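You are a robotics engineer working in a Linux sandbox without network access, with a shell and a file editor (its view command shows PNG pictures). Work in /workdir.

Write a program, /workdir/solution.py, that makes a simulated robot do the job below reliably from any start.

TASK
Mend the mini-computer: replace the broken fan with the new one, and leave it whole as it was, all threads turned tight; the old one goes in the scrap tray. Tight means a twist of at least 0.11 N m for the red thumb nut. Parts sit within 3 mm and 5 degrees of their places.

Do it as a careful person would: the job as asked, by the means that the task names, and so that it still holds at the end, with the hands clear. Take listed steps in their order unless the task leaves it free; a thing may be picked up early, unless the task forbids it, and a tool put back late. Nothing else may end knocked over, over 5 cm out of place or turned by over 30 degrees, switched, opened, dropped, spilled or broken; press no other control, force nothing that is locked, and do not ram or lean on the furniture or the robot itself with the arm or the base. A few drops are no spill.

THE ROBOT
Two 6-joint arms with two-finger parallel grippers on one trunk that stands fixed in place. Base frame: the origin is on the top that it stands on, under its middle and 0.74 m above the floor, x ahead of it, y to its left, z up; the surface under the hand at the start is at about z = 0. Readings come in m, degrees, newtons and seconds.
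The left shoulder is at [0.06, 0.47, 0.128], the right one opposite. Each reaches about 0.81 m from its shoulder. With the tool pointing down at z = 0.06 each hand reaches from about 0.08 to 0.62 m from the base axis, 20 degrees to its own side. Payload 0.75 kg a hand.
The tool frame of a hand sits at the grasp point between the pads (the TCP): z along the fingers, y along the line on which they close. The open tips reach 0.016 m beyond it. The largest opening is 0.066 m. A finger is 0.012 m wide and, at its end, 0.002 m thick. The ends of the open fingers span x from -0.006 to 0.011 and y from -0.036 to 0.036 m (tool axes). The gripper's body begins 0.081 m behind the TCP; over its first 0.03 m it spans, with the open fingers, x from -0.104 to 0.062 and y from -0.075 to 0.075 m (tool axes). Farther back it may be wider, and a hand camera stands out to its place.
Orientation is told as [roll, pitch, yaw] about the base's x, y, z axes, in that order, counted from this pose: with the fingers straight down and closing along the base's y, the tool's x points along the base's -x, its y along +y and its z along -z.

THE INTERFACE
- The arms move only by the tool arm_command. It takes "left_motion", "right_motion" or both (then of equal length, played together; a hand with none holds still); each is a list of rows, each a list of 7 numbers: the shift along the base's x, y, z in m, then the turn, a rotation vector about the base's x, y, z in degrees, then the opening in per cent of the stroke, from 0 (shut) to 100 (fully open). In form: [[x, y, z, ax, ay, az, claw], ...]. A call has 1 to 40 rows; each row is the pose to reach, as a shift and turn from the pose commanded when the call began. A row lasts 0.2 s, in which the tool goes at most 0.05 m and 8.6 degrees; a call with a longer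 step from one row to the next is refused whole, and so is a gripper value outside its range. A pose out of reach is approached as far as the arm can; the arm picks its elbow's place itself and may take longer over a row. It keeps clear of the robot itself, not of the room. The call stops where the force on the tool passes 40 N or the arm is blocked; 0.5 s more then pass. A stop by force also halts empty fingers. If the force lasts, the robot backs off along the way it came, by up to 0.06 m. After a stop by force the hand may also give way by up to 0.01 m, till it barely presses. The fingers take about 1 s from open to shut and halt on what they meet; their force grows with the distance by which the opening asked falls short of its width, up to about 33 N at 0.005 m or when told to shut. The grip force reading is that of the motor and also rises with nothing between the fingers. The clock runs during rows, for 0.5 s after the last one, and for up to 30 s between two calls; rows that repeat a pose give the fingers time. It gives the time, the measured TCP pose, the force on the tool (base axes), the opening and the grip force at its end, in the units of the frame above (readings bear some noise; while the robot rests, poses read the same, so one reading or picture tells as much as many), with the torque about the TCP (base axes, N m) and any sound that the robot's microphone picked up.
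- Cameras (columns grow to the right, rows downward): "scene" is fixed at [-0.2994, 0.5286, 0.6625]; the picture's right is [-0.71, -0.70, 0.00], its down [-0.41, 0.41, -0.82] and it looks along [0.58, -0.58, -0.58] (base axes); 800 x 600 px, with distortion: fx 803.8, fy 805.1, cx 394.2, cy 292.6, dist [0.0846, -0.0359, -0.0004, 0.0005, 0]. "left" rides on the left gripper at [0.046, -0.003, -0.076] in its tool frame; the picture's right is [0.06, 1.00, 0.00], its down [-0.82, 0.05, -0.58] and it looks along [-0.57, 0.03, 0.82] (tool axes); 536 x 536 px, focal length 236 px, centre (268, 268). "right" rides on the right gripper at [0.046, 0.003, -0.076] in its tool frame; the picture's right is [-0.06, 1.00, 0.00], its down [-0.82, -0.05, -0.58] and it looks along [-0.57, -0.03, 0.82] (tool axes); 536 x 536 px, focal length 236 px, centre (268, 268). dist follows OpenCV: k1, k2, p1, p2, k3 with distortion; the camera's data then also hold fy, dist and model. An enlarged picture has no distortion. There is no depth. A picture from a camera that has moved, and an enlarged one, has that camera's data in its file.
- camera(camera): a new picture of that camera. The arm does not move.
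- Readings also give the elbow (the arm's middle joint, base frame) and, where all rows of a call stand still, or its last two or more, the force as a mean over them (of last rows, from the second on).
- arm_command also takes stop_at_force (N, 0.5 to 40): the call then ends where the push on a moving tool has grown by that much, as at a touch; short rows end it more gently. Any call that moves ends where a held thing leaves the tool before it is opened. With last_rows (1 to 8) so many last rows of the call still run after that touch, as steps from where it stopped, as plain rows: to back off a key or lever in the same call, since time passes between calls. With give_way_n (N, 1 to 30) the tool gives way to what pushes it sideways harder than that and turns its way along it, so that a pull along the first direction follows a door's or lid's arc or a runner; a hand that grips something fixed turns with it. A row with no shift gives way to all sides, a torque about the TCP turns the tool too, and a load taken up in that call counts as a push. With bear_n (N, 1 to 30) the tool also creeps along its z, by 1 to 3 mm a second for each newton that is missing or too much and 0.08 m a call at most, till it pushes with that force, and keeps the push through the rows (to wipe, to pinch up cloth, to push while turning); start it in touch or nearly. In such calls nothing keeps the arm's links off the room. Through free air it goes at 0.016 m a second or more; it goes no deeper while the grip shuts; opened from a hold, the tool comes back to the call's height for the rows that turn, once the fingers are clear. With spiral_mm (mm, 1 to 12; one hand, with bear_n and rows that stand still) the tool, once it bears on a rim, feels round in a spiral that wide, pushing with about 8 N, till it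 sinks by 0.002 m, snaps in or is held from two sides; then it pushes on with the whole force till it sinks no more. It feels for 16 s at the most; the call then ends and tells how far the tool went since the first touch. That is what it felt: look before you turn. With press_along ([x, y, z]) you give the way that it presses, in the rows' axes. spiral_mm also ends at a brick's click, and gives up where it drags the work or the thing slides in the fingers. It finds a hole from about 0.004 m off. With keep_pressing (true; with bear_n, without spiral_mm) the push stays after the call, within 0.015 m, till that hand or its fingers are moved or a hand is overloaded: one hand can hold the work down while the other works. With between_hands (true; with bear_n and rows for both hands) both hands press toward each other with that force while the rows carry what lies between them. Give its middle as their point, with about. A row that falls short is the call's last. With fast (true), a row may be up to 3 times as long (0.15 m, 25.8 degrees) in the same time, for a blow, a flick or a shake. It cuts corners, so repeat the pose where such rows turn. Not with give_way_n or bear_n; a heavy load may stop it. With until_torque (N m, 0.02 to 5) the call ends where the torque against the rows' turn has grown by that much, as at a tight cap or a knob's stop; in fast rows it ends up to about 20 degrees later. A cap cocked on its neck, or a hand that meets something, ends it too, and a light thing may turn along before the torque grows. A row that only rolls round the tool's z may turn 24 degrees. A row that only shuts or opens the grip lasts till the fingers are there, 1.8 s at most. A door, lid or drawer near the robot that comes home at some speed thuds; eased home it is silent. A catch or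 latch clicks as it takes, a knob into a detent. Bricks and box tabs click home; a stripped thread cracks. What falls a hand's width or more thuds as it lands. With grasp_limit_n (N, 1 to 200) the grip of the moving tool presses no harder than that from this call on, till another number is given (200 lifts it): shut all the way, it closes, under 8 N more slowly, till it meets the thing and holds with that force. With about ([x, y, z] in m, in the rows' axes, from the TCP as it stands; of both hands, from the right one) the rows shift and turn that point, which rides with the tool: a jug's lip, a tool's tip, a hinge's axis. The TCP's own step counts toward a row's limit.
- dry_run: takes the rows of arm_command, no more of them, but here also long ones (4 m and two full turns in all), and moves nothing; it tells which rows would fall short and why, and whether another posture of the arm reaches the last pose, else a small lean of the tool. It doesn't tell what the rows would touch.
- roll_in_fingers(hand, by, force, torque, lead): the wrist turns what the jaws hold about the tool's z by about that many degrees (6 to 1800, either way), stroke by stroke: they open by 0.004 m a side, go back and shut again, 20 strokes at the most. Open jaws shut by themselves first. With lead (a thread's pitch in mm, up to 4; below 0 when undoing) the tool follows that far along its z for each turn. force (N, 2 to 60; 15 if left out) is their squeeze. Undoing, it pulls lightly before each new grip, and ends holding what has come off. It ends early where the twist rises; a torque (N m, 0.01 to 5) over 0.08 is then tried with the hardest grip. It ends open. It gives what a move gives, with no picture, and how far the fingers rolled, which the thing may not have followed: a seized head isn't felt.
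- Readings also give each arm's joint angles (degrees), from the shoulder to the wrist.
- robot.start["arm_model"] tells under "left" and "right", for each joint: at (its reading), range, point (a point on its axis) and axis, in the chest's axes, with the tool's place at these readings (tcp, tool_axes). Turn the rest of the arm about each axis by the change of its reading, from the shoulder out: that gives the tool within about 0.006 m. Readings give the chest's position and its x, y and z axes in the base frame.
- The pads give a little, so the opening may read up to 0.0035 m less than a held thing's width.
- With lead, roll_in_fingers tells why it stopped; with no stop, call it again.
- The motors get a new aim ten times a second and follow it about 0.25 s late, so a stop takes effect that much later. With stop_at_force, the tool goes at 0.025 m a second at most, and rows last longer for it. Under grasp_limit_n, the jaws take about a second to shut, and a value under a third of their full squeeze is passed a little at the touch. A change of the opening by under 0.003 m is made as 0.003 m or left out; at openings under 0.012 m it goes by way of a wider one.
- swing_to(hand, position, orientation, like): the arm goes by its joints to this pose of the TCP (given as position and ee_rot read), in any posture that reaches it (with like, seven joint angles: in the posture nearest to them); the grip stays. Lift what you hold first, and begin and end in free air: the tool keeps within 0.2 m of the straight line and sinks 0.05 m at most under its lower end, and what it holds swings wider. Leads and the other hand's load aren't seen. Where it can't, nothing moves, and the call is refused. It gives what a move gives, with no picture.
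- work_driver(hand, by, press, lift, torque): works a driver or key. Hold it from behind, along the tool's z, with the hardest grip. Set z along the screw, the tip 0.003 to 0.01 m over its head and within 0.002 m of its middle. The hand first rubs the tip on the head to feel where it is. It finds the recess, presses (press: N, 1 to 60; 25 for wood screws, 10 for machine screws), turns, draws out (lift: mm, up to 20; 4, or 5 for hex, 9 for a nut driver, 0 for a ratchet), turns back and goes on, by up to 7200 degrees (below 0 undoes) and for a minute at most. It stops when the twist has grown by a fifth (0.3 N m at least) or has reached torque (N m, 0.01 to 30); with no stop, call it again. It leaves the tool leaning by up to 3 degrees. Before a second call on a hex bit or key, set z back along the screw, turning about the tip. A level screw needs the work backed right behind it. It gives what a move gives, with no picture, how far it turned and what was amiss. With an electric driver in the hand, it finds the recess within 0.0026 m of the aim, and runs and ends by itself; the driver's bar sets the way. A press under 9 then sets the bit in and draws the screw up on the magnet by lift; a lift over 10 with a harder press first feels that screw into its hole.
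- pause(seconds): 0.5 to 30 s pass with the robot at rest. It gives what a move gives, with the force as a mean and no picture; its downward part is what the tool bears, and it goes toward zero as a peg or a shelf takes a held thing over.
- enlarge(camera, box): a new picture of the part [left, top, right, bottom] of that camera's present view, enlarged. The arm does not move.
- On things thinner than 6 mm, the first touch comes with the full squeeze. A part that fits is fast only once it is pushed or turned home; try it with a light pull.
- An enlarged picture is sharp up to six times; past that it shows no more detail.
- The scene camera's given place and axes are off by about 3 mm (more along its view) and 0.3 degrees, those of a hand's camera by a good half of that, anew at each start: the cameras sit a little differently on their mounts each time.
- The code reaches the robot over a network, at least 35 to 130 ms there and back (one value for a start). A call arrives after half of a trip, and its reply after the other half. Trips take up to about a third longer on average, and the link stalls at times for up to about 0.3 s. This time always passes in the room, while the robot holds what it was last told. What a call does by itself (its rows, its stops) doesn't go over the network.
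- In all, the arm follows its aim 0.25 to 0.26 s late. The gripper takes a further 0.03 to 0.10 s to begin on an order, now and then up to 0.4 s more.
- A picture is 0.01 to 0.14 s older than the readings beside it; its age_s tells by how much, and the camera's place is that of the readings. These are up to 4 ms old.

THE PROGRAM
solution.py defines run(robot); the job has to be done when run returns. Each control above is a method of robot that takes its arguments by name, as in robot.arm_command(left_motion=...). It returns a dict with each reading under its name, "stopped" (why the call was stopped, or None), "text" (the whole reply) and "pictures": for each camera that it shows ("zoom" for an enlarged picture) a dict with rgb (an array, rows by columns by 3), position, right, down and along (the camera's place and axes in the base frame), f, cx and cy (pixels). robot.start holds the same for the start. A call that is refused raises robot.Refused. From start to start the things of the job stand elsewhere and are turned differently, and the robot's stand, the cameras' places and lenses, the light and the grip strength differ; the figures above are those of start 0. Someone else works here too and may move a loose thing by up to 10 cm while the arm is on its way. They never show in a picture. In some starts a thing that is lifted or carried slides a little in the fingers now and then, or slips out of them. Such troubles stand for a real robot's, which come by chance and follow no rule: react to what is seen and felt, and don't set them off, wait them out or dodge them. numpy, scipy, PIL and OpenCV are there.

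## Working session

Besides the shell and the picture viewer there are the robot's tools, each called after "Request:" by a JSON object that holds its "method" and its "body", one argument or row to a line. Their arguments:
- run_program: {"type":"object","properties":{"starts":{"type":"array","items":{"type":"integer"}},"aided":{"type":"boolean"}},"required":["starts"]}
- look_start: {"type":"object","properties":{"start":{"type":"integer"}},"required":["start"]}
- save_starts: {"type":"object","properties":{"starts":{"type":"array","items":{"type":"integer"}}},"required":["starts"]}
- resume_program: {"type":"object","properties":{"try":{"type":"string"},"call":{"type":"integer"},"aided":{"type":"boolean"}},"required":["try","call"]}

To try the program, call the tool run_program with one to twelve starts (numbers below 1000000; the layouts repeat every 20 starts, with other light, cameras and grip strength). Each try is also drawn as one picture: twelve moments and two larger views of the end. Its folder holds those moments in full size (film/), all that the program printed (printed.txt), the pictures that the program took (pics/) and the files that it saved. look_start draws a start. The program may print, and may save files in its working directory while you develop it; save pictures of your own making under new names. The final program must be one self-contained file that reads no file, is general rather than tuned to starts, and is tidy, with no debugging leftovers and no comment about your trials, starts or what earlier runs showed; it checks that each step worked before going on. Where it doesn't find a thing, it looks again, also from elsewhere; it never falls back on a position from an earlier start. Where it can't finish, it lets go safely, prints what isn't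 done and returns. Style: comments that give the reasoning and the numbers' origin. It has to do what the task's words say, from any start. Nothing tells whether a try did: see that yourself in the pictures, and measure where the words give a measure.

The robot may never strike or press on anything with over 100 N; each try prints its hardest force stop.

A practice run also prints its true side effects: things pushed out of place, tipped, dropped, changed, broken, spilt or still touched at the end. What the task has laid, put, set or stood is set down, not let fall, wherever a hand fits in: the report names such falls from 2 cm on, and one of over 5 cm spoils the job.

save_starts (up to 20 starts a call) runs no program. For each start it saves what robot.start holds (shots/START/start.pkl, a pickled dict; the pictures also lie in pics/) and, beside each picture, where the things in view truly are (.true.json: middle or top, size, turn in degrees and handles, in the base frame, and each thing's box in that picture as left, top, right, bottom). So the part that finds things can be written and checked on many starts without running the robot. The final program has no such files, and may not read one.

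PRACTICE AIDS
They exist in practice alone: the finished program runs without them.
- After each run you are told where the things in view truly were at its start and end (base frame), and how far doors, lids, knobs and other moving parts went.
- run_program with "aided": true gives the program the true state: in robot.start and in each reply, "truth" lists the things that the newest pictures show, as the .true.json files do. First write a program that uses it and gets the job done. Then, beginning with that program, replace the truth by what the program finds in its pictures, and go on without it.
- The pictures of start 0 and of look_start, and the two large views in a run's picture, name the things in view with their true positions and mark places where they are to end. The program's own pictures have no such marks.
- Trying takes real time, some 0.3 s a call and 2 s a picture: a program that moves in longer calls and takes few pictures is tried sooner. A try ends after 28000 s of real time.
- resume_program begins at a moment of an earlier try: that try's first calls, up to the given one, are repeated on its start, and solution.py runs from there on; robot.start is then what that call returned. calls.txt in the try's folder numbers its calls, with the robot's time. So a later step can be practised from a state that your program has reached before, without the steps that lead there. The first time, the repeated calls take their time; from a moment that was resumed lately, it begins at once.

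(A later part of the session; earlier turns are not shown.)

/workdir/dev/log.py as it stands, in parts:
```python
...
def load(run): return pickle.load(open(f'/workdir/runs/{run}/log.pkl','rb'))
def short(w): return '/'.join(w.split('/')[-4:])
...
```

```bash
cd /workdir; cat src/25_shapes.py
```

```text
# ---------------------------------------------------------------- the shapes (mm)

# The largest opening, and how far the finger tips reach beyond the TCP.
STROKE, TIPS = 66 * MM, 16 * MM


def finger_edges(width):
    """The outline of both fingers as their own camera sees them, in tool axes."""
    near_tip, far_tip = np.array([8.55, -0.09, 16.2]), np.array([-1.5, 0.07, 15.5])
    back, front = np.array([12.55, -12.6, -6.75]), np.array([-17.1, -4.33, -26.75])
    point, out, along = [], [], []
    for side in np.array([[1, 1, 1], [1, -1, 1]]):
        for a, b, o, t in ((near_tip, back, (1, 0, 1), np.linspace(0.06, 0.8, 20)),
                           (near_tip, far_tip, (0, 1, 0.3), np.linspace(0.2, 0.8, 8)),
                           (far_tip, front, (0, 1, 0), np.linspace(0.05, 0.95, 30))):
            point += list(((a + t[:, None] * (b - a)) * MM - [0, width / 2, 0]) * side)
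            out += [o * side] * len(t)
            along += [(b - a) * side / norm(b - a)] * len(t)
    return Edges(point, out, LIGHTER, along=along)


def finger_bodies(width):
    """Corner points of two convex bodies that cover the fingers in their own camera's picture."""
    corners = np.array([[8.6, 0, 16.2], [-1.5, 0, 15.5], [14, -12.6, -6.8], [14, -80, -6.8],
                        [-25, -6.5, -48], [-25, -80, -48]]) * MM - [0, width / 2, 0]
    return [corners, corners * [1, -1, 1]]


def finger_points(width):
    """Points on the fingers, in tool axes. They are wedges that end 2 mm thick."""
    return np.array([(x, side * (width / 2 / MM + y), 16 - back)
                     for back in (0, 4, 8, 12, 17, 23, 30, 38, 48, 60) for side in (-1, 1)
                     for x in (-3 - 0.37 * back, 3, 10) for y in (0, 2 + 0.5 * back)]) * MM


# Points on the gripper's body, on its camera and on the wrist, in tool axes.
HAND_POINTS = np.array(
    [(x, y, z) for x in (-104, -65, -20, 20, 62) for y in (-70, -25, 25, 70) for z in (-81, -111)]
    + [(70, y, -70) for y in (-25, 25)]
    + [(x, y, z) for x in (-45, 45) for y in (-45, 45) for z in (-160, -220)]) * MM


class Shape:
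    """What a thing looks like. Its origin is the middle of its underside.

    outline is searched for, detail only helps the last fit, and core is what is round of it.
    period (degrees) is the turn after which it looks the same, 0 if it is round. half and height
    give a box round it, and blocks, as (x, y, half length, half width, top), a closer model. sure
    is the match from which a fit needs no second thought; under least it is taken for chance.
    A striped patch is searched for by its outline, with the gaps closed, or the fit would lock on
    to the wrong stripe. rests are the ways it can lie, if there are only a few."""

    def __init__(self, outline, detail, period, half, height, sure,
                 core=None, rests=None, blocks=None, striped=None, red=False, blue=None):
        self.outline = outline + striped if striped else outline
        self.edges = outline + detail if detail else outline
        self.core, self.rests = core or striped or outline, rests
        self.period, self.sure, self.least, self.red, self.blue = period, sure, 0.85 * sure, red, blue
        self.stripes = 4.5 * MM if striped else 0
        self.blocks = np.array(blocks or [(0, 0, *np.broadcast_to(half, 2), height)]) * MM
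        self.top = self.blocks[:, 4].max()
        corners = np.array([[1, 1], [1, -1], [-1, -1], [-1, 1]]) * half
        if not period:
            corners = circle(half, 0, ANY, n=12).point[:, :2] / MM
        self.radius = norm(corners[0]) * MM
        self.body = np.array([[*c, z] for c in corners for z in (0, height)]) * MM
        self.cloud = np.mgrid[-1:1:4j, -1:1:4j, 0:1:2j].reshape(3, -1).T * self.body.max(0)
        self.grain = np.clip(self.radius / 14, 2 * MM, 4 * MM)


def walls(x, y, top):
    """The blocks of four walls, 3 mm thick, with these outer half sizes."""
    return [block for side in (-1, 1) for block in
            ((side * (x - 1.5), 0, 1.5, y, top), (0, side * (y - 1.5), x, 1.5, top))]


def grille():
    """The lid's eleven bright bars, 1.8 mm wide and 4.5 mm apart, in a ring of 25 mm radius."""
    point, out = [], []
    for x in np.arange(-5, 6) * 4.5:
        half = np.sqrt(25 ** 2 - x ** 2)
        for side in (-1, 1):
            point += [(x + side * 0.9, y * half, 16.8) for y in (-0.6, 0.6)]
            point += [(x, side * half, 17)]
            out += [(side, 0, 0)] * 2 + [(x / 25, side * half / 25, 0)]
    return Edges(np.array(point) * MM, out, -LIGHTER)


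def screw_holes(z, tone, n):
    first, *others = (circle(1.5, z, tone, at=(x, y), n=n) for x in (-20.25, 20.25) for y in (-20.25, 20.25))
    return sum(others, first)


def struts():
    """The cross under a fan, 2.1 mm wide."""
    ways = [spun(yaw) for yaw in (0, 90, 180, 270)]
    point = [apply(way, (x, side * 1.05, 0)) for way in ways for x in (4, 7.5, 14, 20) for side in (-1, 1)]
    return Edges(np.array(point) * MM, [way[:3, 1] for way in ways for _ in range(8)], ANY)


def on_side(step):
    return [spun(way) @ pose(turn=(90, 0, 0)) for way in range(0, 360, step)]


def fan_shapes(label_tone, blue):
    """A fan as it lies level, at any slant and on its edge; and as it looks from afar, where its
    holes don't show. It is known by its hub and its screw holes, whatever it lies on."""
    label, hub = circle(8.05, 11.6, label_tone, n=32), circle(10.1, 1, -LIGHTER, n=24)
    near = Shape(rectangle(25, 12, ANY, corner=5, n=8) + label + screw_holes(12, LIGHTER, 8),
                 circle(23.3, 12, ANY, n=32), 90, 25, 12, 0.64, blue=blue)
    far = Shape(rectangle(25, 12, LIGHTER, drop=12, corner=5, n=16) + label,
                circle(23.3, 12, ANY, n=24), 90, 25, 12, 0.6, blue=blue)
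    top, under = (screw_holes(z, ANY, 4) + circle(23.3, z, ANY, n=24) + rectangle(25, z, ANY, corner=5, n=4)
                  + rectangle(25, z, ANY, drop=2 * z - 12, corner=4, n=8) for z in (12, 0))
    fallen = Shape(Aspects([label + top, hub + under + struts()]), None, 90, 25, 12, 0.72,
                   core=Aspects([label if blue else label + circle(10.1, 11.6, -LIGHTER, n=24), hub]), blue=blue)
    on_edge = Shape(Aspects([rectangle(25, z, LIGHTER, drop=2 * z - 12, corner=4, n=10) for z in (12, 0)]),
                    Aspects([label, hub[::2] + struts()[::2]]), 90, 25, 12, 0.7, rests=on_side(10))
    return [near, fallen, on_edge], far


def silhouette(rings, angle):
    """The outline of a red, convex body through these rings (radius, z), as seen from its x side
    at this angle to its axis, and a test of which points it covers."""
    frame = pose(turn=(0, angle, 0))[:3, :3]
    points = np.vstack([circle(*ring, ANY).point for ring in rings]) @ frame
    hull = points[cv2.convexHull(np.float32(points[:, :2] / MM), returnPoints=False).ravel()]
    loop = np.vstack([hull, hull[:1]])
    way = np.r_[0, np.cumsum(norm(np.diff(loop[:, :2], axis=0), axis=1))]
    point = np.array([np.interp(np.linspace(0, way[-1], 46, endpoint=False), way, c) for c in loop.T]).T
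    along = (np.roll(point, -1, 0) - np.roll(point, 1, 0)) * [1, 1, 0] / MM

    def covers(others):
        return (((others @ frame)[:, None] - point) * np.cross(along, UP)).sum(-1).max(1) < 0

    return Edges(point @ frame.T, np.cross(along, UP) @ frame.T, -WARMER, along=along @ frame.T), covers


def fallen_nut_shapes():
    """A nut that stands upright, upside down, and that lies on its side. Its knurled, chamfered body
    sits on a collar. Seen along the axis, its wall mirrors the ground and isn't red."""
    outlines, holes = [], []
    for angle in range(5, 180, 10):
        body, in_body = silhouette([(8, 3), (9.3, 4.3), (9.3, 12.7), (8, 14)], angle)
        collar, in_collar = silhouette([(6.2, 0), (6.2, 4)], angle)
        outline = body[~in_collar(body.point)] + collar[~in_body(collar.point)]
        if abs(angle - 90) > 70:
            outline = circle(9.15, 13.1 if angle < 90 else 4, -WARMER, n=44)
        outlines.append(outline)
        holes.append(circle(2.75, 14 * (angle < 90), LIGHTER - WARMER / 3,
                            n=int(24 * np.cos(np.radians(angle)) ** 2)))
    return [Shape(Aspects(outlines, True), Aspects(holes, True), 0, 9, 14, 0.7, rests=rests, red=True)
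            for rests in ([np.eye(4)], [UPSIDE_DOWN], on_side(20))]


STUDS = [(58, 58), (-58, -58)]
# A nut rises by this much, in turns of 0.8 mm, before it is off its thread.
THREAD, PITCH = 5 * MM, 0.8 * MM
STUD_SHAPE = Shape(circle(2.5, 7.2, -LIGHTER, drop=7.2, n=24), None, 0, 2.5, 8, 0.5)
NUT_SHAPE = Shape(circle(8.75, 13.1, -REDDER, n=44) + circle(2.78, 14, WARMER, n=24), circle(8.2, 14, ANY, n=16),
                  0, 9, 14, 0.6)
FALLEN_NUT_SHAPES = fallen_nut_shapes()
CASE_SHAPE = Shape(
    rectangle(67, 42, LIGHTER - BLUER / 4),
    sum((circle(5.9, 42, -LIGHTER, at=stud, n=16) for stud in STUDS), rectangle(70, 42, ANY, n=16)),
    180, 70, 53, 0.65,
    blocks=[(0, 0, 70, 70, 11), (0, 0, 28, 28, 27.5), *walls(70, 70, 42),
            *[(*stud, half, half, top) for stud in STUDS for half, top in ((6, 42), (2.5, 53))]])
LID_EDGES = rectangle(70, 3, LIGHTER - BLUER / 2, drop=3)
LID_SHAPE = Shape(LID_EDGES, grille(), 180, 70, 3, 0.8, striped=circle(24.5, 17, -LIGHTER, n=64),
                  blocks=[(0, 0, 70, 70, 3), (0, 0, 25, 25, 17)])
DUCT_FOOT, DUCT_BORE = rectangle(27.5, 5.5, ANY, drop=5.5, n=16), circle(20.9, 16.8, LIGHTER, n=32)
DUCT_RING, DUCT_MOUTH = circle(23.6, 16.8, -LIGHTER, n=24), circle(20.9, 4.2, LIGHTER, n=40)
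DUCT_SHAPE = Shape(DUCT_FOOT + DUCT_BORE, DUCT_RING, 90, 27.5, 17, 0.62)
FALLEN_DUCT_SHAPE = Shape(
    Aspects([DUCT_SHAPE.edges, rectangle(27.5, 0, ANY, drop=-5.5, n=16) + DUCT_MOUTH]), None,
    90, 27.5, 17, 0.7, core=Aspects([DUCT_BORE, DUCT_MOUTH]))
# From afar only the nuts tell which of the lid's diagonals is which.
SHUT_SHAPE = Shape(sum((circle(8.6, 16.2, -REDDER, drop=13.2, at=stud, n=24) for stud in STUDS),
                       LID_EDGES), None, 180, 70, 3, 0.75)
NEW_FAN_SHAPES, FAR_NEW_FAN_SHAPE = fan_shapes(LIGHTER + BLUER / 2, True)
OLD_FAN_SHAPES, FAR_OLD_FAN_SHAPE = fan_shapes(-LIGHTER, False)
# What stays within this box is in the tray, though it may lean on a wall.
TRAY_FLOOR, TRAY_SPACE = 4 * MM, np.array([57, 50, 40]) * MM
TRAY_SHAPE = Shape(rectangle((54.5, 47), 26, -REDDER, drop=21.5, corner=12), None,
                   180, (55, 47.5), 26, 0.8, blocks=[(0, 0, 55, 47.5, 4), *walls(55, 47.5, 26)])
```

```bash
cd /workdir; cat src/20_vision.py
```

```text
# ---------------------------------------------------------------- fitting shapes to pictures

# How red, green and blue change on crossing an edge outward. Changes are taken as shares of the
# local value, which makes them independent of the light and of the camera's colour cast.
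LIGHTER = np.array([1, 1, 1]) / 3
REDDER = np.array([1.0, -0.5, -0.5])
BLUER = np.array([-1.0, 0.0, 1.0])
WARMER = np.array([1.0, 0.0, 0.0])
ANY = np.zeros(3)


class Edges:
    """Points along the edges of a shape, in its own frame.

    out points across the edge, tone says how the colour changes that way, and drop is the height
    of the wall under the edge: where that wall faces the camera, its foot is the outline."""

    def __init__(self, point, out, tone, drop=0.0, along=None):
        self.point, self.out = np.array(point, float), np.array(out, float)
        self.tone = np.broadcast_to(tone, self.point.shape)
        self.drop = np.broadcast_to(drop, len(self.point))
        self.along = np.cross(UP, self.out) if along is None else np.array(along, float)

    def __add__(self, other):
        return Edges(*(np.concatenate([getattr(self, k), getattr(other, k)])
                       for k in ("point", "out", "tone", "drop", "along")))

    def __getitem__(self, which):
        return Edges(self.point[which], self.out[which], self.tone[which], self.drop[which], self.along[which])

    def seen_from(self, eye):
        """The points that show from there, with their directions out and along, and their tones."""
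        facing = ((eye - self.point) * self.out).sum(1) > 0
        return self.point - (facing * self.drop)[:, None] * UP, self.out, self.along, self.tone


class Aspects:
    """Edges that change with the angle between a thing's axis and the line of sight.

    table holds them for equal shares of 0 to 180 degrees. Those of a round thing are given as
    seen from its x side, and are turned toward the eye."""

    def __init__(self, table, is_round=False):
        self.table, self.is_round = table, is_round

    def __add__(self, other):
        return Aspects([a + b for a, b in zip(self.table, other.table)], self.is_round)

    def __getitem__(self, which):
        return Aspects([edges[which] for edges in self.table], self.is_round)

    def seen_from(self, eye):
        x, y, z = eye - 7 * MM * UP
        edges = self.table[int(np.arctan2(np.hypot(x, y), z) / np.pi * (len(self.table) - 1e-9))]
        if not self.is_round:
            return edges.seen_from(eye)
        turn = spun(np.degrees(np.arctan2(y, x)))[:3, :3].T
        return edges.point @ turn, edges.out @ turn, edges.along @ turn, edges.tone


def rectangle(half, z, tone, drop=0.0, corner=1.5, n=30):
    """The four sides of a rectangle (mm), without its corners."""
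    point, out = [], []
    for o in np.array([[1, 0, 0], [0, 1, 0], [-1, 0, 0], [0, -1, 0]]):
        reach, length = np.broadcast_to(half, 2)[::1 if o[0] else -1]
        s = np.linspace(-1, 1, n)[:, None] * (length - corner)
        point += list(o * reach + s * np.cross(UP, o) + z * UP)
        out += [o] * n
    return Edges(np.array(point) * MM, out, tone, drop * MM)


def circle(radius, z, tone, drop=0.0, at=(0, 0), n=48):
    a = (np.arange(n) + 0.5) * 2 * np.pi / n
    out = np.c_[np.cos(a), np.sin(a), 0 * a]
    return Edges((out * radius + [*at, z]) * MM, out, tone, drop * MM)


# Points on a fan's blades.
BLADES = (circle(13, 8, ANY, n=24) + circle(18, 8, ANY, n=24)).point


class View:
    """A picture with its camera's pose; hidden marks the pixels that the robot itself covers."""

    def __init__(self, picture, camera_pose=None):
        self.data = picture
        self.pose = self.told_pose(picture) if camera_pose is None else camera_pose
        self.smooth = cv2.GaussianBlur(picture["rgb"].astype(np.float32) + 12, (0, 0), 0.7)
        self.size = np.array(self.smooth.shape[1::-1])
        self.hidden = np.zeros(self.smooth.shape[:2], np.uint8)
        self.focal = np.array([picture["f"], picture.get("fy", picture["f"])])
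        self.centre = np.array([picture["cx"], picture["cy"]]) - 0.5
        self.blurred = {}

    @staticmethod
    def told_pose(picture):
        return from_axes([picture[k] for k in ("right", "down", "along")], picture["position"])

    def project(self, points):
        p = (points - self.pose[:3, 3]) @ self.pose[:3, :3]
        x = p[..., :2] / np.maximum(p[..., 2:], 0.004)
        if self.data.get("dist") is not None:
            k1, k2 = self.data["dist"][:2]
            r2 = np.minimum((x ** 2).sum(-1, keepdims=True), 1.0)
            x = x * (1 + k1 * r2 + k2 * r2 ** 2)
        return x * self.focal + self.centre

    def bench_points(self):
        """Where each pixel's line of sight meets the bench top."""
        x = (np.indices(self.size).T - self.centre) / self.focal
        way = np.dstack([x, np.ones(x.shape[:2])]) @ self.pose[:3, :3].T
        return self.pose[:3, 3] - way * self.pose[2, 3] / np.minimum(way[..., 2:], -0.1)

    def pixel_size(self, point):
        return norm(point - self.pose[:3, 3]) / self.focal[0]

    def hide(self, points, margin=2):
        """Mark the convex body with these corners as covering what lies behind it."""
        hull = cv2.convexHull(np.round(self.project(points)).astype(np.int32))
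        cv2.fillConvexPoly(self.hidden, hull, 1)
        cv2.polylines(self.hidden, [hull], True, 1, 2 * margin + 1)

    def simplified(self, shape, T):
        """This view without the stripes of a shape at about T. The dark gaps of a grille are closed.
        For a knurled red thing the first channel tells only what is red, and the others the light."""
        if not (shape.stripes or shape.red):
            return self
        view = copy.copy(self)
        view.blurred = {}
        if shape.red:
            red, green = self.smooth[..., :1], self.smooth[..., 1:2]
            view.smooth = np.dstack([1 + np.clip(4 * (red - green) / (red + green) - 0.3, 0, 1), red, red])
        else:
            middle, beside = self.project(apply(T, [(0, 0, shape.top), (shape.stripes, 0, shape.top)]))
            size = 2 * int(min(norm(beside - middle), 40) / 2) + 3
            view.smooth = cv2.morphologyEx(self.smooth, cv2.MORPH_CLOSE,
                                           cv2.getStructuringElement(cv2.MORPH_ELLIPSE, (size, size)))
        return view

    def index(self, uv):
        """The flat index of the nearest pixels, and whether these show the room."""
        ij = np.round(uv).astype(int)
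        inside = ((ij >= 2) & (ij < self.size - 2)).all(-1)
        k = np.where(inside, ij[..., 1] * self.size[0] + ij[..., 0], 0)
        return k, inside & (self.hidden.ravel()[k] == 0)

    def slopes(self, blur):
        """The colour steps to the right and downward, spread over about blur pixels. Gentle
        slopes, such as the rim of a shadow, are left out."""
        sigma = 1.4 ** round(np.log(np.clip(blur, 0.7, 25)) / np.log(1.4))
        if sigma not in self.blurred:
            du, dv = (cv2.Sobel(np.log(self.smooth), -1, *d) / 8 for d in ((1, 0), (0, 1)))
            steep = (du ** 2 + dv ** 2).mean(-1, keepdims=True)
            keep = steep / (steep + 0.015 ** 2) * (self.hidden[..., None] == 0)
            self.blurred[sigma] = [cv2.GaussianBlur(d * keep, (0, 0), sigma).reshape(-1, 3)
                                   * 2.5 * np.hypot(sigma, 1) for d in (du, dv)]
        return self.blurred[sigma]

    def crossing(self, edges, T):
        """The edge points of a shape at T, their pixels, their directions across and along, and their tones."""
        points, out, along, tone = edges.seen_from(apply(inv(T), self.pose[:3, 3]))
        uv, out, along = self.project(apply(T, [points, points + 1e-4 * out, points + 1e-4 * along]))
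        along = (along - uv) / (norm(along - uv, axis=1, keepdims=True) + 1e-12)
        across = along[:, ::-1] * [1, -1]
        return points, uv, across * np.sign(((out - uv) * across).sum(1))[:, None], along, tone

    def steepness(self, T):
        """The cosine of the angle between the z axis of T and the way from it to the camera."""
        sight = self.pose[:3, 3] - T[:3, 3]
        return T[:3, 2] @ sight / norm(sight)


def strength(change, tone):
    """How strongly these colour changes go the expected way."""
    return np.where(tone.any(-1), (change * tone).sum(-1), norm(change, axis=-1) / np.sqrt(3))


def search(view, edges, poses, shifts, blur):
    """Scores (0 to 1) of a shape at each of the poses, shifted by each of the shifts.

    blur (m) is how far off an edge may be and still count. What is hidden scores a little, so
    that a part half behind a finger is still found, but one wholly hidden is not."""
    middle = pose(shifts.mean(0))
    du, dv = view.slopes(blur / view.pixel_size((middle @ poses[0])[:3, 3]))
    scores = []
    for T in poses:
        points, _, across, along, tone = view.crossing(edges, middle @ T)
        k, seen = view.index(view.project(apply(T, points) + shifts[:, None]))
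        right, down = du[k], dv[k]
        # A change along the edge counts against it, or any busy patch would score well.
        s, against = (strength(right * way[:, :1] + down * way[:, 1:], tone) for way in (across, along))
        s -= abs(against)
        scores.append(np.where(seen, np.maximum(s / (abs(s) + 0.15), -0.3), 0.12).mean(1))
    return np.array(scores)


class Fit:
    """A shape's pose, the share of its visible edge points that lie on edges in the picture,
    the share that is visible, and the pose's covariance (shift and turn in base axes)."""

    def __init__(self, T, match, shown, spread):
        self.pose, self.match, self.shown, self.spread = T, match, shown, spread

    def worth(self):
        return self.match * min(self.shown, 0.6)


def refine(view, edges, T, reach, doubt, start=None):
    """Pull a shape at about T onto the edges in the picture.

    reach (m) is how far to look for them at first; doubt holds the six standard deviations of T
    (m, degrees), which keep what the picture can't tell where it was."""
    prior, start = np.diag(1 / np.square(doubt)), T if start is None else start
    unit = np.array([1e-5] * 3 + [1e-2] * 3)
    span = float(np.clip(reach / view.pixel_size(T[:3, 3]), 3, 40))
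    # The mean of three lines across an edge, 0.7 mm apart, evens out a nut's knurls.
    beside = max(1.5, 0.7 * MM / view.pixel_size(T[:3, 3]))
    for span in [span * 0.55 ** i for i in range(8) if span * 0.55 ** i > 2.6] + [2.5, 2.0]:
        points, uv, across, along, tone = view.crossing(edges, T)
        steps = np.arange(-np.ceil(span) - 1.5, np.ceil(span) + 1.6, 0.5)
        line = uv[:, None] + steps[:, None] * across[:, None]
        profile = np.mean([cv2.remap(view.smooth, (line + k * along[:, None]).astype(np.float32), None,
                                     cv2.INTER_LINEAR, borderMode=cv2.BORDER_REPLICATE)
                           for k in (-beside, 0, beside)], axis=0)
        change = (profile[:, 4:] - profile[:, :-4]) / profile.mean(1, keepdims=True)
        s = strength(change, tone[:, None])
        steps = steps[2:-2]
        peak = (s[:, 1:-1] >= s[:, :-2]) & (s[:, 1:-1] >= s[:, 2:]) & (s[:, 1:-1] > 0.04)
        rank = peak * np.sqrt(abs(s[:, 1:-1])) * np.exp(-0.5 * (steps[1:-1] / span) ** 2)
        row, i = np.arange(len(uv)), rank.argmax(1) + 1
        a, b, c = s[row, i - 1], s[row, i], s[row, i + 1]
        offset = steps[i] + 0.25 * (a - c) / np.minimum(a - 2 * b + c, -1e-6) * peak.any(1)
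        found = uv + offset[:, None] * across
        seen = view.index(uv)[1]
        good = seen & view.index(found)[1] & peak.any(1)

        def miss(T):
            return ((view.project(apply(T, points)) - found) * across).sum(1)

        for k in range(5):
            r = miss(T)
            J = np.array([miss(moved(T, d)) - r for d in np.diag(unit)]).T / unit
            scale = max(0.6, span * 0.6 ** (k + 1))
            w = good / (1 + (r / scale) ** 2) ** 2 / scale ** 2
            information = J.T @ (J * w[:, None]) + prior
            T = moved(T, -np.linalg.solve(information, J.T @ (w * r) + prior @ gap(start, T)))
    on_edge = good & (abs(miss(T)) < max(0.8, 0.25 * MM / view.pixel_size(T[:3, 3])))
    refine.last = on_edge, seen
    return Fit(T, on_edge.sum() / max(seen.sum(), 1), seen.mean(), inv(information))


def fit_shape(view, shape, T, reach, doubt, start=None):
    """refine with all of a shape's edges. The two fans differ mainly in the colour of their blades."""
    fit = refine(view.simplified(shape, T) if shape.red else view, shape.edges, T, reach, doubt, start)
    if shape.period and abs(view.steepness(fit.pose)) < 0.3:
        # Seen on edge, a flat thing would match any straight line.
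        fit.match /= 2
    if shape.blue is not None:
        k, seen = view.index(view.project(apply(fit.pose, BLADES)))
        red, _, blue = view.smooth.reshape(-1, 3)[k[seen]].T
        if seen.any() and (np.median((blue - red) / (blue + red)) > 0.16) != shape.blue:
            fit.match /= 2
    return fit


def sweep(view, edges, poses, radius, step, each):
    """The best places for a shape's edges in any of the poses, shifted by up to radius.

    Perspective changes its look from place to place, so a wide search goes tile by tile; each
    tile gives so many places. They come as (score, pose), the best first."""
    cells = int(radius / step + 0.5)
    grid = np.mgrid[-cells:cells + 1, -cells:cells + 1, 0:1].reshape(3, -1).T
    grid = grid[norm(grid, axis=1) <= cells + 0.5]
    grid = grid[view.index(view.project(poses[0][:3, 3] + grid * step))[1] | (cells < 20)]
    tiles, axes, found = np.round(grid / 21), np.array(poses)[:, :3, :3], []
    for tile in np.unique(tiles, axis=0):
        shifts = grid[(tiles == tile).all(1)] * step
        scores = search(view, edges[::2], poses, shifts, 0.7 * step)
        for _ in range(each):
            i, j = np.unravel_index(scores.argmax(), scores.shape)
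            found.append((scores[i, j], pose(shifts[j]) @ poses[i]))
            alike = (axes * axes[i]).sum((1, 2)) > 1 + 2 * np.cos(np.radians(30))
            scores[np.ix_(alike, norm(shifts - shifts[j], axis=1) < 2.5 * step)] = -1
    return sorted(found, key=lambda f: -f[0])


def locate(view, shape, guess, doubt):
    """The best fit of a shape within three times doubt (as in refine) of the guess."""
    radius, swing = 3 * max(doubt[:2]), min(3 * doubt[5], shape.period / 2)
    step = np.clip(radius / 40, shape.grain, 1.7 * shape.grain)
    yaws = np.linspace(-swing, swing, 2 * int(swing / np.degrees(step / shape.radius) + 0.5) + 1)
    coarse = view.simplified(shape, guess)
    found = sweep(coarse, shape.outline, [guess @ spun(a) for a in yaws], radius, step, 2)
    fits = [fit_shape(view, shape, guess, 0.6 * MM, doubt)] if radius < 0.03 else []
    for score, T in found[:6]:
        for reach in (1.5 * step + doubt[2], 0.7 * step) * int(score > 0.7 * found[0][0]):
            rough = refine(coarse, shape.outline, T, reach, doubt)
            fits.append(fit_shape(view, shape, rough.pose, 0.6 * MM, doubt, T))
    best = max(fits or [Fit(guess, 0.0, 0.0, np.eye(6))], key=Fit.worth)
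    # A fit may have caught only some of its edges. Its neighbours are tried: nearer or farther,
    # aside, tilted, turned, and one stripe on.
    sight = best.pose[:3, 3] - view.pose[:3, 3]
    hops = np.diag(np.minimum(1.5 * np.array(doubt), [1.5 * MM, 1.5 * MM, 3 * MM, 3, 3, 4]))
    hops[2, :2] = sight[:2] / sight[2] * hops[2, 2]
    if shape.stripes:
        hops = np.vstack([hops, np.r_[shape.stripes * best.pose[:3, 0], 0, 0, 0]])
    for _ in range(3):
        if best.match > 0.9 or best.match < 0.15:
            break
        start = moved(best.pose, np.r_[0, 0, gap(best.pose, guess)[2:5], 0])
        hop = max((fit_shape(view, shape, moved(best.pose, h), 1.5 * MM, doubt, start)
                   for h in (*hops, *-hops)), key=Fit.worth)
        if hop.worth() < 1.03 * best.worth():
            break
        best = hop
    return best


def fallen_poses(view, shape, point):
    """The poses, apart from its yaw, in which a shape may be seen at point, or a little nearer or
    farther. Without rests, a flat thing may lean anyhow, but is only told while a face shows well."""
    sight = view.pose[:3, 3] - point
    if shape.rests:
        turns = [rest @ pose((0, 0, -shape.top / 2)) for rest in shape.rests]
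    else:
        facing = pose(turn=np.cross(UP, sight) * np.degrees(np.arccos(sight[2] / norm(sight))) / norm(sight[:2]))
        faces = [pose((0, 0, -shape.top))] + [UPSIDE_DOWN] * isinstance(shape.core, Aspects)
        # A circle looks the same at opposite slants, so half of the ways round are enough.
        turns = [facing @ spun(way) @ pose(turn=(slant, 0, 0)) @ face for face in faces
                 for slant, n in ((0, 1), (35, 4), (52, 6), (64, 8)) for way in np.arange(n) * 180 / n]
    return [pose(point + nearer * sight) @ turn for nearer in (0, -0.13, 0.13) for turn in turns]


def locate_askew(view, shape, point, radius):
    """The best fit of a shape that lies anyhow within radius of point. Its round core is sought
    first, which tells its place and slant; only then is its yaw tried."""
    coarse, step = view.simplified(shape, pose(point)), 2 * MM
    doubt = [0.01] * 3 + [10 if shape.period else 2] * 2 + [10]
    yaws = [0] if shape.rests else range(0, shape.period, 10)
    cores = [refine(coarse, shape.core, T, reach, doubt) for reach in (step, 2 * step) for _, T
             in sweep(coarse, shape.core, fallen_poses(view, shape, point), radius, step, 8)[:20]]
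    starts, fits = [], [Fit(pose(point), 0.0, 0.0, np.eye(6))]
    for core in sorted(cores, key=Fit.worth, reverse=True):
        T = core.pose
        if len(starts) < 8 and all(apart(T, S) > 5 * MM or T[:3, 2] @ S[:3, 2] < 0.97 for S in starts):
            starts.append(T)
            if not shape.rests:
                middle = apply(T, view.crossing(shape.core, T)[0].mean(0))
                sight = view.pose[:3, 3] - middle
                starts.append(pose(middle, 180 * sight / norm(sight)) @ pose(-middle) @ T)
    for T in starts:
        for yaw in yaws:
            rough = refine(coarse, shape.outline, T @ spun(yaw), max(shape.radius / 14, MM), doubt)
            fits.append(fit_shape(view, shape, rough.pose, 0.6 * MM, doubt))
    fits = sorted(fits, key=Fit.worth)[-3:]
    return max(fits + [locate(view, shape, fit.pose, np.array(doubt) * 0.3) for fit in fits], key=Fit.worth)


def support(views, shape, T):
    """How well a shape at about T fits each of the views, the best first, where 1 stands for a sure
    fit; and its pose by those in which it fits well."""
    doubt = np.array([6 * MM] * 3 + [5 if shape.period else 1.5] * 2 + [5])
    fits = [locate(view, shape, T, doubt) for view in views]
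    scores = np.array([fit.match / shape.sure * (fit.shown > 0.55 and fit.pose[:3, 2] @ T[:3, 2] > 0.93)
                       for fit in fits])
    T = fits[scores.argmax()].pose.copy()
    T[:3, 3] = np.mean([fit.pose[:3, 3] for fit, score in zip(fits, scores) if score >= 0.85 * scores.max()], 0)
    return np.sort(scores)[::-1], T
```

```bash
cd /workdir; export OMP_NUM_THREADS=1 OPENBLAS_NUM_THREADS=1; python3 dev/fits.py 028_start211 4 380 2066 2078 2101 2104 2134 2164 2171 2183 -c; python3 - <<'E'
import sys;sys.path.insert(0,'/workdir/dev')
from log import *
L=load('028_start211')
for e in L:
    if e['kind']=='call' and e['n'] in(1139,1181): print([t for t in e['truth'] if 'nut' in t['name'] or 'lid' in t['name']])
E
```

```text
[{'name': 'computer lid', 'centre': [0.363, 0.051, 0.051], 'size': [0.14, 0.14, 0.017], 'yaw': -117.0, 'tilt': 0, 'foot_top_z': [0.042, 0.059]}, {'name': 'red thumb nut', 'centre': [0.339, 0.13, 0.052], 'size': [0.018, 0.018, 0.014], 'yaw': -96.0, 'tilt': 0, 'foot_top_z': [0.045, 0.059]}, {'name': 'red thumb nut', 'centre': [0.393, -0.016, 0.053], 'size': [0.018, 0.018, 0.014], 'yaw': 157.0, 'tilt': 90, 'foot_top_z': [0.042, 0.065]}]
[{'name': 'computer lid', 'centre': [0.363, 0.051, 0.051], 'size': [0.14, 0.14, 0.017], 'yaw': -117.0, 'tilt': 0, 'foot_top_z': [0.042, 0.059]}, {'name': 'red thumb nut', 'centre': [0.339, 0.13, 0.052], 'size': [0.018, 0.018, 0.014], 'yaw': -96.0, 'tilt': 0, 'foot_top_z': [0.045, 0.059]}, {'name': 'red thumb nut', 'centre': [0.393, -0.016, 0.053], 'size': [0.018, 0.018, 0.014], 'yaw': 157.0, 'tilt': 90, 'foot_top_z': [0.042, 0.065]}]
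```

View /workdir/w/o.png

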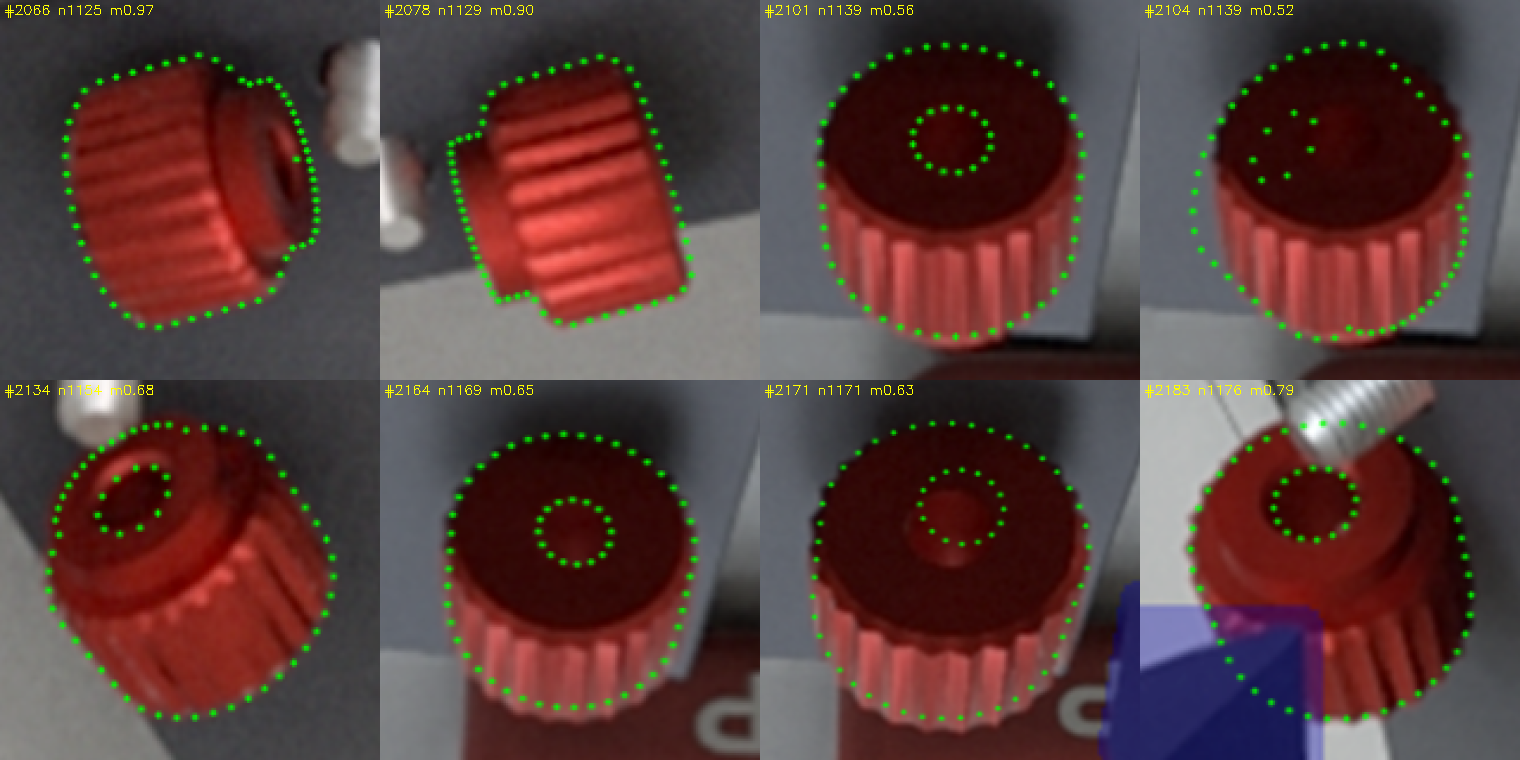

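```bash
cd /workdir; export OMP_NUM_THREADS=1 OPENBLAS_NUM_THREADS=1; cat > w/drv.py <<'E'
import sys;sys.path.insert(0,'/workdir/dev')
from log import *
L=load(sys.argv[1]);lo,hi=int(sys.argv[2]),int(sys.argv[3]);n=0
np.set_printoptions(precision=2,suppress=True,linewidth=200,sign=' ')
for e in L:
    if e['kind']=='call': n=e['n']
    if e['kind']=='drive' and lo<=n<=hi:
        d=e['q']-e['q0'];way=np.sign(d)*(abs(d)>0.3*np.array([0.1, 0.14, 0.2, 0.16, 0.2, 0.15]));aim=e['q']+e['lag'][:,0]+way*e['lag'][:,1]
        print(n,short(e['where'])[-16:],'want',d[1:3],'got',(e['q1']-e['q0'])[1:3],'aim-end',(aim-e['q1'])[1:3],'sag',e['lag'][1:3,0],'fr',e['lag'][1:3,1],'z %.1f->%.1f (%.1f)'%(e['T0'][2,3]*1e3,e['T1'][2,3]*1e3,e['T'][2,3]*1e3))
E
python3 w/drv.py 028_start211 1063 1101; echo;  python3 w/drv.py 028_start212 300 322
cat > w/relaxs.py <<'E'
import sys;sys.path.insert(0,'/workdir/dev')
from log import *
R=[]
for d in sorted(glob.glob('/workdir/runs/02[578]_*')):
    run=d.split('/')[-1]
    try: L=load(run)
    except Exception: continue
    for e in L:
        if e['kind']=='drive' and e['where'].endswith('relax'): R.append(('/'.join(e['where'].split('/')[-3:]),(e['T1'][2,3]-e['T0'][2,3])*1e3))
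for w in sorted(set(r[0] for r in R)):
    v=np.array([r[1] for r in R if r[0]==w]);print(w,len(v),np.round(np.percentile(v,[0,5,50,90,95,100]),1))
E
python3 w/relaxs.py
```

```text
1063 _on/enter/travel want [-5.61 -5.06] got [-5.53 -4.71] aim-end [-1.43 -1.15] sag [-0.7  -0.39] fr [ 0.65  0.41] z 38.1->93.1 (95.3)
1064 _on/enter/travel want [ 39.73 -64.27] got [ 39.36 -63.19] aim-end [ 0.26 -2.06] sag [-0.76 -0.53] fr [ 0.65  0.46] z 93.1->95.6 (97.8)
1067 enter/aim/settle want [ 0.44 -2.47] got [ 0.37 -1.62] aim-end [ 0.32 -2.74] sag [-0.42 -1.37] fr [ 0.67  0.51] z 95.6->100.5 (104.3)
1068 enter/aim/settle want [ 0.1   0.24] got [ 0.04  0.65] aim-end [ 0.34 -1.61] sag [-0.39 -1.74] fr [ 0.67  0.54] z 100.5->96.7 (98.3)
1070 screw_on/enter want [ 0.62  1.84] got [ 0.93  1.03] aim-end [ 0.   -0.65] sag [-0.37 -1.9 ] fr [ 0.67  0.44] z 96.7->82.3 (81.0)
1071 _on/enter/settle want [-0.17  1.7 ] got [ 0.08  0.79] aim-end [-1.4  -0.23] sag [-0.49 -1.69] fr [ 0.67  0.55] z 82.3->77.4 (75.0)
1072 _on/enter/settle want [-0.39  0.02] got [-0.09  0.17] aim-end [-1.66 -1.66] sag [-0.6  -1.51] fr [ 0.77  0.64] z 77.4->77.4 (81.0)
1073 _on/enter/settle want [-0.15  0.73] got [ 0.02 -0.08] aim-end [-1.69 -0.25] sag [-0.69 -1.64] fr [ 0.83  0.58] z 77.4->77.6 (75.0)
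1074 _on/enter/settle want [-0.32 -0.08] got [ 0.01 -1.14] aim-end [-1.91 -1.09] sag [-0.73 -1.52] fr [ 0.85  0.63] z 77.6->83.4 (81.0)
1075 _on/enter/settle want [-0.19  1.95] got [-0.18  1.68] aim-end [-1.71 -0.53] sag [-0.82 -1.3 ] fr [ 0.88  0.5 ] z 83.4->76.4 (75.0)
1076 _on/enter/settle want [-0.15 -0.61] got [ 0.03 -1.23] aim-end [-1.88 -1.16] sag [-0.82 -1.26] fr [ 0.88  0.51] z 76.4->82.5 (81.0)
1077 _on/enter/settle want [-0.04  1.5 ] got [-0.06  1.28] aim-end [-0.86 -0.47] sag [-0.88 -1.15] fr [ 0.89  0.45] z 82.5->76.4 (75.0)
1078 _on/enter/settle want [-0.12 -0.67] got [-0.03 -1.56] aim-end [-1.85 -0.68] sag [-0.88 -1.11] fr [ 0.89  0.47] z 76.4->84.9 (81.0)
1079 _on/enter/settle want [ 0.06  1.79] got [ 0.36  1.44] aim-end [-0.33 -0.21] sag [-0.92 -0.95] fr [ 0.89  0.4 ] z 84.9->73.9 (75.0)
1080 _on/enter/settle want [-0.45 -0.54] got [-0.41 -0.54] aim-end [-1.92 -1.31] sag [-1.04 -0.9 ] fr [ 0.84  0.41] z 73.9->80.7 (81.0)
1081 _on/enter/settle want [ 0.11  0.89] got [ 0.52  0.21] aim-end [-0.63  0.19] sag [-1.06 -0.9 ] fr [ 0.84  0.41] z 80.7->74.6 (75.0)
1082 w_on/enter/lower want [-0.33  1.11] got [ 0.04  0.05] aim-end [-2.35  0.7 ] sag [-1.19 -0.8 ] fr [ 0.79  0.45] z 74.6->73.9 (72.0)
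1083 w_on/enter/lower want [-0.29  1.47] got [-0.44  0.85] aim-end [-1.83  0.27] sag [-1.19 -0.8 ] fr [ 0.79  0.45] z 73.9->73.7 (69.0)
1085 screw_on/enter want [-0.54 -0.2 ] got [-0.36 -0.56] aim-end [-2.16 -0.9 ] sag [-1.19 -0.8 ] fr [ 0.79  0.45] z 73.7->80.1 (80.0)
1087 enter/aim/settle want [-0.56 -3.82] got [-0.6 -3.9] aim-end [-1.94 -1.17] sag [-1.19 -0.8 ] fr [ 0.79  0.45] z 80.1->106.3 (105.5)
1088 enter/aim/settle want [ 0.07  1.18] got [ 0.07  1.24] aim-end [-0.39 -0.4 ] sag [-1.17 -0.78] fr [ 0.79  0.44] z 106.3->99.1 (99.5)
1090 screw_on/enter want [ 0.2   2.93] got [-0.03  4.03] aim-end [-0.16 -1.45] sag [-1.17 -0.8 ] fr [ 0.79  0.44] z 99.1->78.3 (81.9)
1091 _on/enter/settle want [ 0.22 -1.08] got [ 0.03 -1.05] aim-end [-0.07 -1.47] sag [-1.06 -1.03] fr [ 0.8  0.4] z 78.3->83.5 (81.9)
1092 _on/enter/settle want [ 0.34  0.83] got [ 0.11  1.04] aim-end [ 0.04 -0.85] sag [-0.99 -1.04] fr [ 0.81  0.4 ] z 83.5->77.0 (75.9)
1093 _on/enter/settle want [ 0.08 -1.08] got [ 0.05 -1.24] aim-end [-0.07 -1.3 ] sag [-0.91 -1.08] fr [ 0.81  0.39] z 77.0->83.0 (81.9)
1094 _on/enter/settle want [ 0.18  1.03] got [ 0.13  0.98] aim-end [-0.04 -0.61] sag [-0.9  -1.05] fr [ 0.81  0.38] z 83.0->76.6 (75.9)
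1095 w_on/enter/lower want [ 0.13  0.47] got [ 0.11  0.31] aim-end [-0.06 -0.49] sag [-0.89 -1.04] fr [ 0.81  0.38] z 76.6->73.9 (72.9)
1096 w_on/enter/lower want [ 0.11  0.57] got [ 0.28  0.11] aim-end [-0.24 -0.19] sag [-0.89 -1.04] fr [ 0.81  0.38] z 73.9->70.7 (69.9)
1097 w_on/enter/lower want [-0.07  0.87] got [-0.03  0.03] aim-end [-1.75  0.18] sag [-0.89 -1.04] fr [ 0.81  0.38] z 70.7->70.8 (66.9)
1099 _on/let_go/relax want [ 0.  0.] got [ 0.02 -0.77] aim-end [-0.91 -0.27] sag [-0.89 -1.04] fr [ 0.81  0.38] z 70.8->74.6 (70.8)
1101 screw_on/let_go want [-0.46 -4.89] got [-0.01 -5.98] aim-end [-2.15 -0.33] sag [-0.89 -1.04] fr [ 0.81  0.38] z 74.9->106.3 (104.9)

302 centre_on/settle want [-0.54 -0.88] got [-0.84 -0.49] aim-end [-1.83 -1.1 ] sag [-1.29 -0.43] fr [ 0.85  0.28] z 68.1->78.4 (77.6)
303 centre_on/settle want [ 0.55  0.33] got [ 0.1   0.59] aim-end [ 0.08 -0.46] sag [-1.2  -0.49] fr [ 0.83  0.29] z 78.4->74.5 (71.6)
304 centre_on/settle want [ 0.21 -0.98] got [ 0.35 -1.06] aim-end [-0.35 -0.72] sag [-1.06 -0.53] fr [ 0.85  0.28] z 74.5->76.7 (77.6)
305 centre_on/settle want [ 0.11  0.8 ] got [ 0.23  0.37] aim-end [-0.38  0.2 ] sag [-1.11 -0.51] fr [ 0.85  0.28] z 76.7->72.7 (71.6)
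311 centre_on/settle want [-0.76 -0.75] got [-1.36 -0.06] aim-end [-1.4  -1.43] sag [-1.14 -0.45] fr [ 0.85  0.29] z 67.0->79.9 (78.0)
312 centre_on/settle want [ 0.84  0.04] got [ 0.78  0.18] aim-end [-0.08 -0.7 ] sag [-0.94 -0.55] fr [ 0.8   0.31] z 79.9->71.7 (72.0)
313 centre_on/settle want [-0.19 -0.87] got [ 0.04 -0.22] aim-end [-1.95 -1.57] sag [-0.92 -0.62] fr [ 0.81  0.29] z 71.7->72.5 (78.0)
314 centre_on/settle want [ 0.02  0.07] got [-0.03  0.42] aim-end [-0.95 -0.75] sag [-0.99 -0.72] fr [ 0.82  0.31] z 72.5->70.6 (72.0)
321 and/let_go/relax want [ 0.  0.] got [ 0.04 -0.34] aim-end [-1.03 -0.43] sag [-0.99 -0.77] fr [ 0.82  0.3 ] z 73.8->75.2 (73.8)
322 mpty_hand/let_go want [-0.98 -4.03] got [-0.25 -4.93] aim-end [-2.54 -0.17] sag [-0.99 -0.77] fr [ 0.82  0.3 ] z 75.2->103.1 (105.2)
empty_hand/let_go/relax 28 [-3.5 -2.8 -0.   0.6  1.5  2.3]
fit/let_go/relax 69 [-0.2 -0.1  0.1  0.2  0.4  0.8]
lift/let_go/relax 2 [0.1 0.1 0.2 0.2 0.2 0.2]
screw_on/let_go/relax 90 [-0.1 -0.  -0.   0.1  0.1  3.8]
set_down/let_go/relax 145 [-0.2 -0.1  0.1  0.3  0.4  3.8]
slide_case/grip/relax 4 [-0.5 -0.5 -0.4 -0.2 -0.1 -0.1]
slide_case/let_go/relax 4 [-0.1 -0.1 -0.1 -0.  -0.  -0. ]
take/grip/relax 226 [-1.9 -1.1 -0.3 -0.   0.1  5. ]
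```

```bash
cd /workdir; export OMP_NUM_THREADS=1 OPENBLAS_NUM_THREADS=1; cat > w/rolls.py <<'E'
import sys;sys.path.insert(0,'/workdir/dev')
from log import *
R=[];Q=[]
for d in sorted(glob.glob('/workdir/runs/02[5678]_*')):
    run=d.split('/')[-1]
    try: L=load(run)
    except Exception: continue
    C=[e for e in L if e['kind']=='call'];q5=200;q4=0
    for a,e in zip(C,C[1:]):
        for h in('left','right'):
            if h+'_joint angles' in e['r']: j=e['r'][h+'_joint angles'];q5=min(q5,j[5]);q4=max(q4,abs(j[4]))
        if e['where'].endswith('turn_nut/roll'):
            h='left' if 'left_motion' in e['args'] else 'right'
            def nz(c):
                t=[t for t in c['truth'] or [] if 'nut' in t['name']];p=np.array(c['r'][h+'_position'])
                return min(t,key=lambda t:norm(np.array(t['centre'])-p))['centre'][2]*1e3 if t else -1
            R.append(((e['r'][h+'_position'][2]-a['r'][h+'_position'][2])*1e3,run,e['n'],e['where'].split('/')[-3],nz(a),nz(e)))
    Q.append((run,q5,q4))
v=np.array([r[0] for r in R]);print(len(v),np.percentile(v,[0,1,50,90,99,99.9,100]))
for r in sorted(R)[-25:]: print(r)
print([q for q in Q if q[1]<45])
E
python3 w/rolls.py
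```

```text
2320 [-1.4 -0.6  0.   0.3  0.6  2.1  3.5]
(0.6000000000000033, '025_start114', 197, 'unscrew', 54.0, 54.0)
(0.6000000000000033, '025_start119', 37, 'unscrew', 52.0, 53.0)
(0.6000000000000033, '026_start3', 78, 'unscrew', 55.0, 55.0)
(0.6000000000000033, '026_start3', 234, 'unscrew', 56.0, 56.0)
(0.6000000000000033, '027_start204', 222, 'unscrew', 54.0, 54.0)
(0.6000000000000033, '027_start204', 250, 'unscrew', 56.0, 56.0)
(0.6000000000000033, '027_start205', 96, 'unscrew', 54.0, 54.0)
(0.6000000000000033, '027_start207', 75, 'unscrew', 55.0, 55.0)
(0.6000000000000033, '027_start208', 387, 'unscrew', 56.0, 56.0)
(0.6000000000000033, '027_start210', 273, 'unscrew', 57.0, 57.0)
(0.6000000000000033, '027_start211', 307, 'unscrew', 56.0, 57.0)
(0.6000000000000033, '028_start211', 341, 'unscrew', 56.0, 56.0)
(0.6000000000000033, '028_start212', 282, 'unscrew', 55.0, 56.0)
(0.6000000000000033, '028_start213', 177, 'unscrew', 52.0, 53.0)
(0.6000000000000033, '028_start218', 110, 'unscrew', 52.0, 53.0)
(0.800000000000009, '028_start217', 33, 'unscrew', 52.0, 53.0)
(0.899999999999998, '025_start111', 287, 'unscrew', 57.0, 57.0)
(0.999999999999987, '028_start217', 68, 'unscrew', 54.0, 55.0)
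(1.0000000000000009, '026_start3', 120, 'unscrew', 57.0, 58.0)
(1.1000000000000036, '027_start207', 58, 'unscrew', 54.0, 55.0)
(1.600000000000004, '027_start207', 63, 'unscrew', 54.0, 55.0)
(1.899999999999999, '025_start107', 68, 'unscrew', 54.0, 56.0)
(2.1999999999999935, '025_start117', 120, 'unscrew', 57.0, 59.0)
(2.2000000000000073, '027_start211', 324, 'unscrew', 57.0, 59.0)
(3.500000000000003, '028_start212', 316, 'unscrew', 57.0, 60.0)
[('025_start102', 44.7, 2.6), ('025_start114', 44.0, 4.5), ('025_start116', 44.0, 116.9), ('026_start1', 42.0, 61.0), ('027_start201', 41.9, 52.3), ('027_start203', 26.6, 108.5), ('027_start204', 44.8, 32.2), ('027_start205', 26.6, 74.3), ('027_start206', 44.4, 5.9), ('027_start207', 14.7, 122.8), ('027_start208', 23.7, 37.8), ('027_start211', 12.6, 27.5), ('028_start211', -97.1, 135.4), ('028_start212', -104.1, 175.0), ('028_start214', 44.6, 10.1), ('028_start215', 42.0, 16.8), ('028_start217', 43.4, 4.3)]
```

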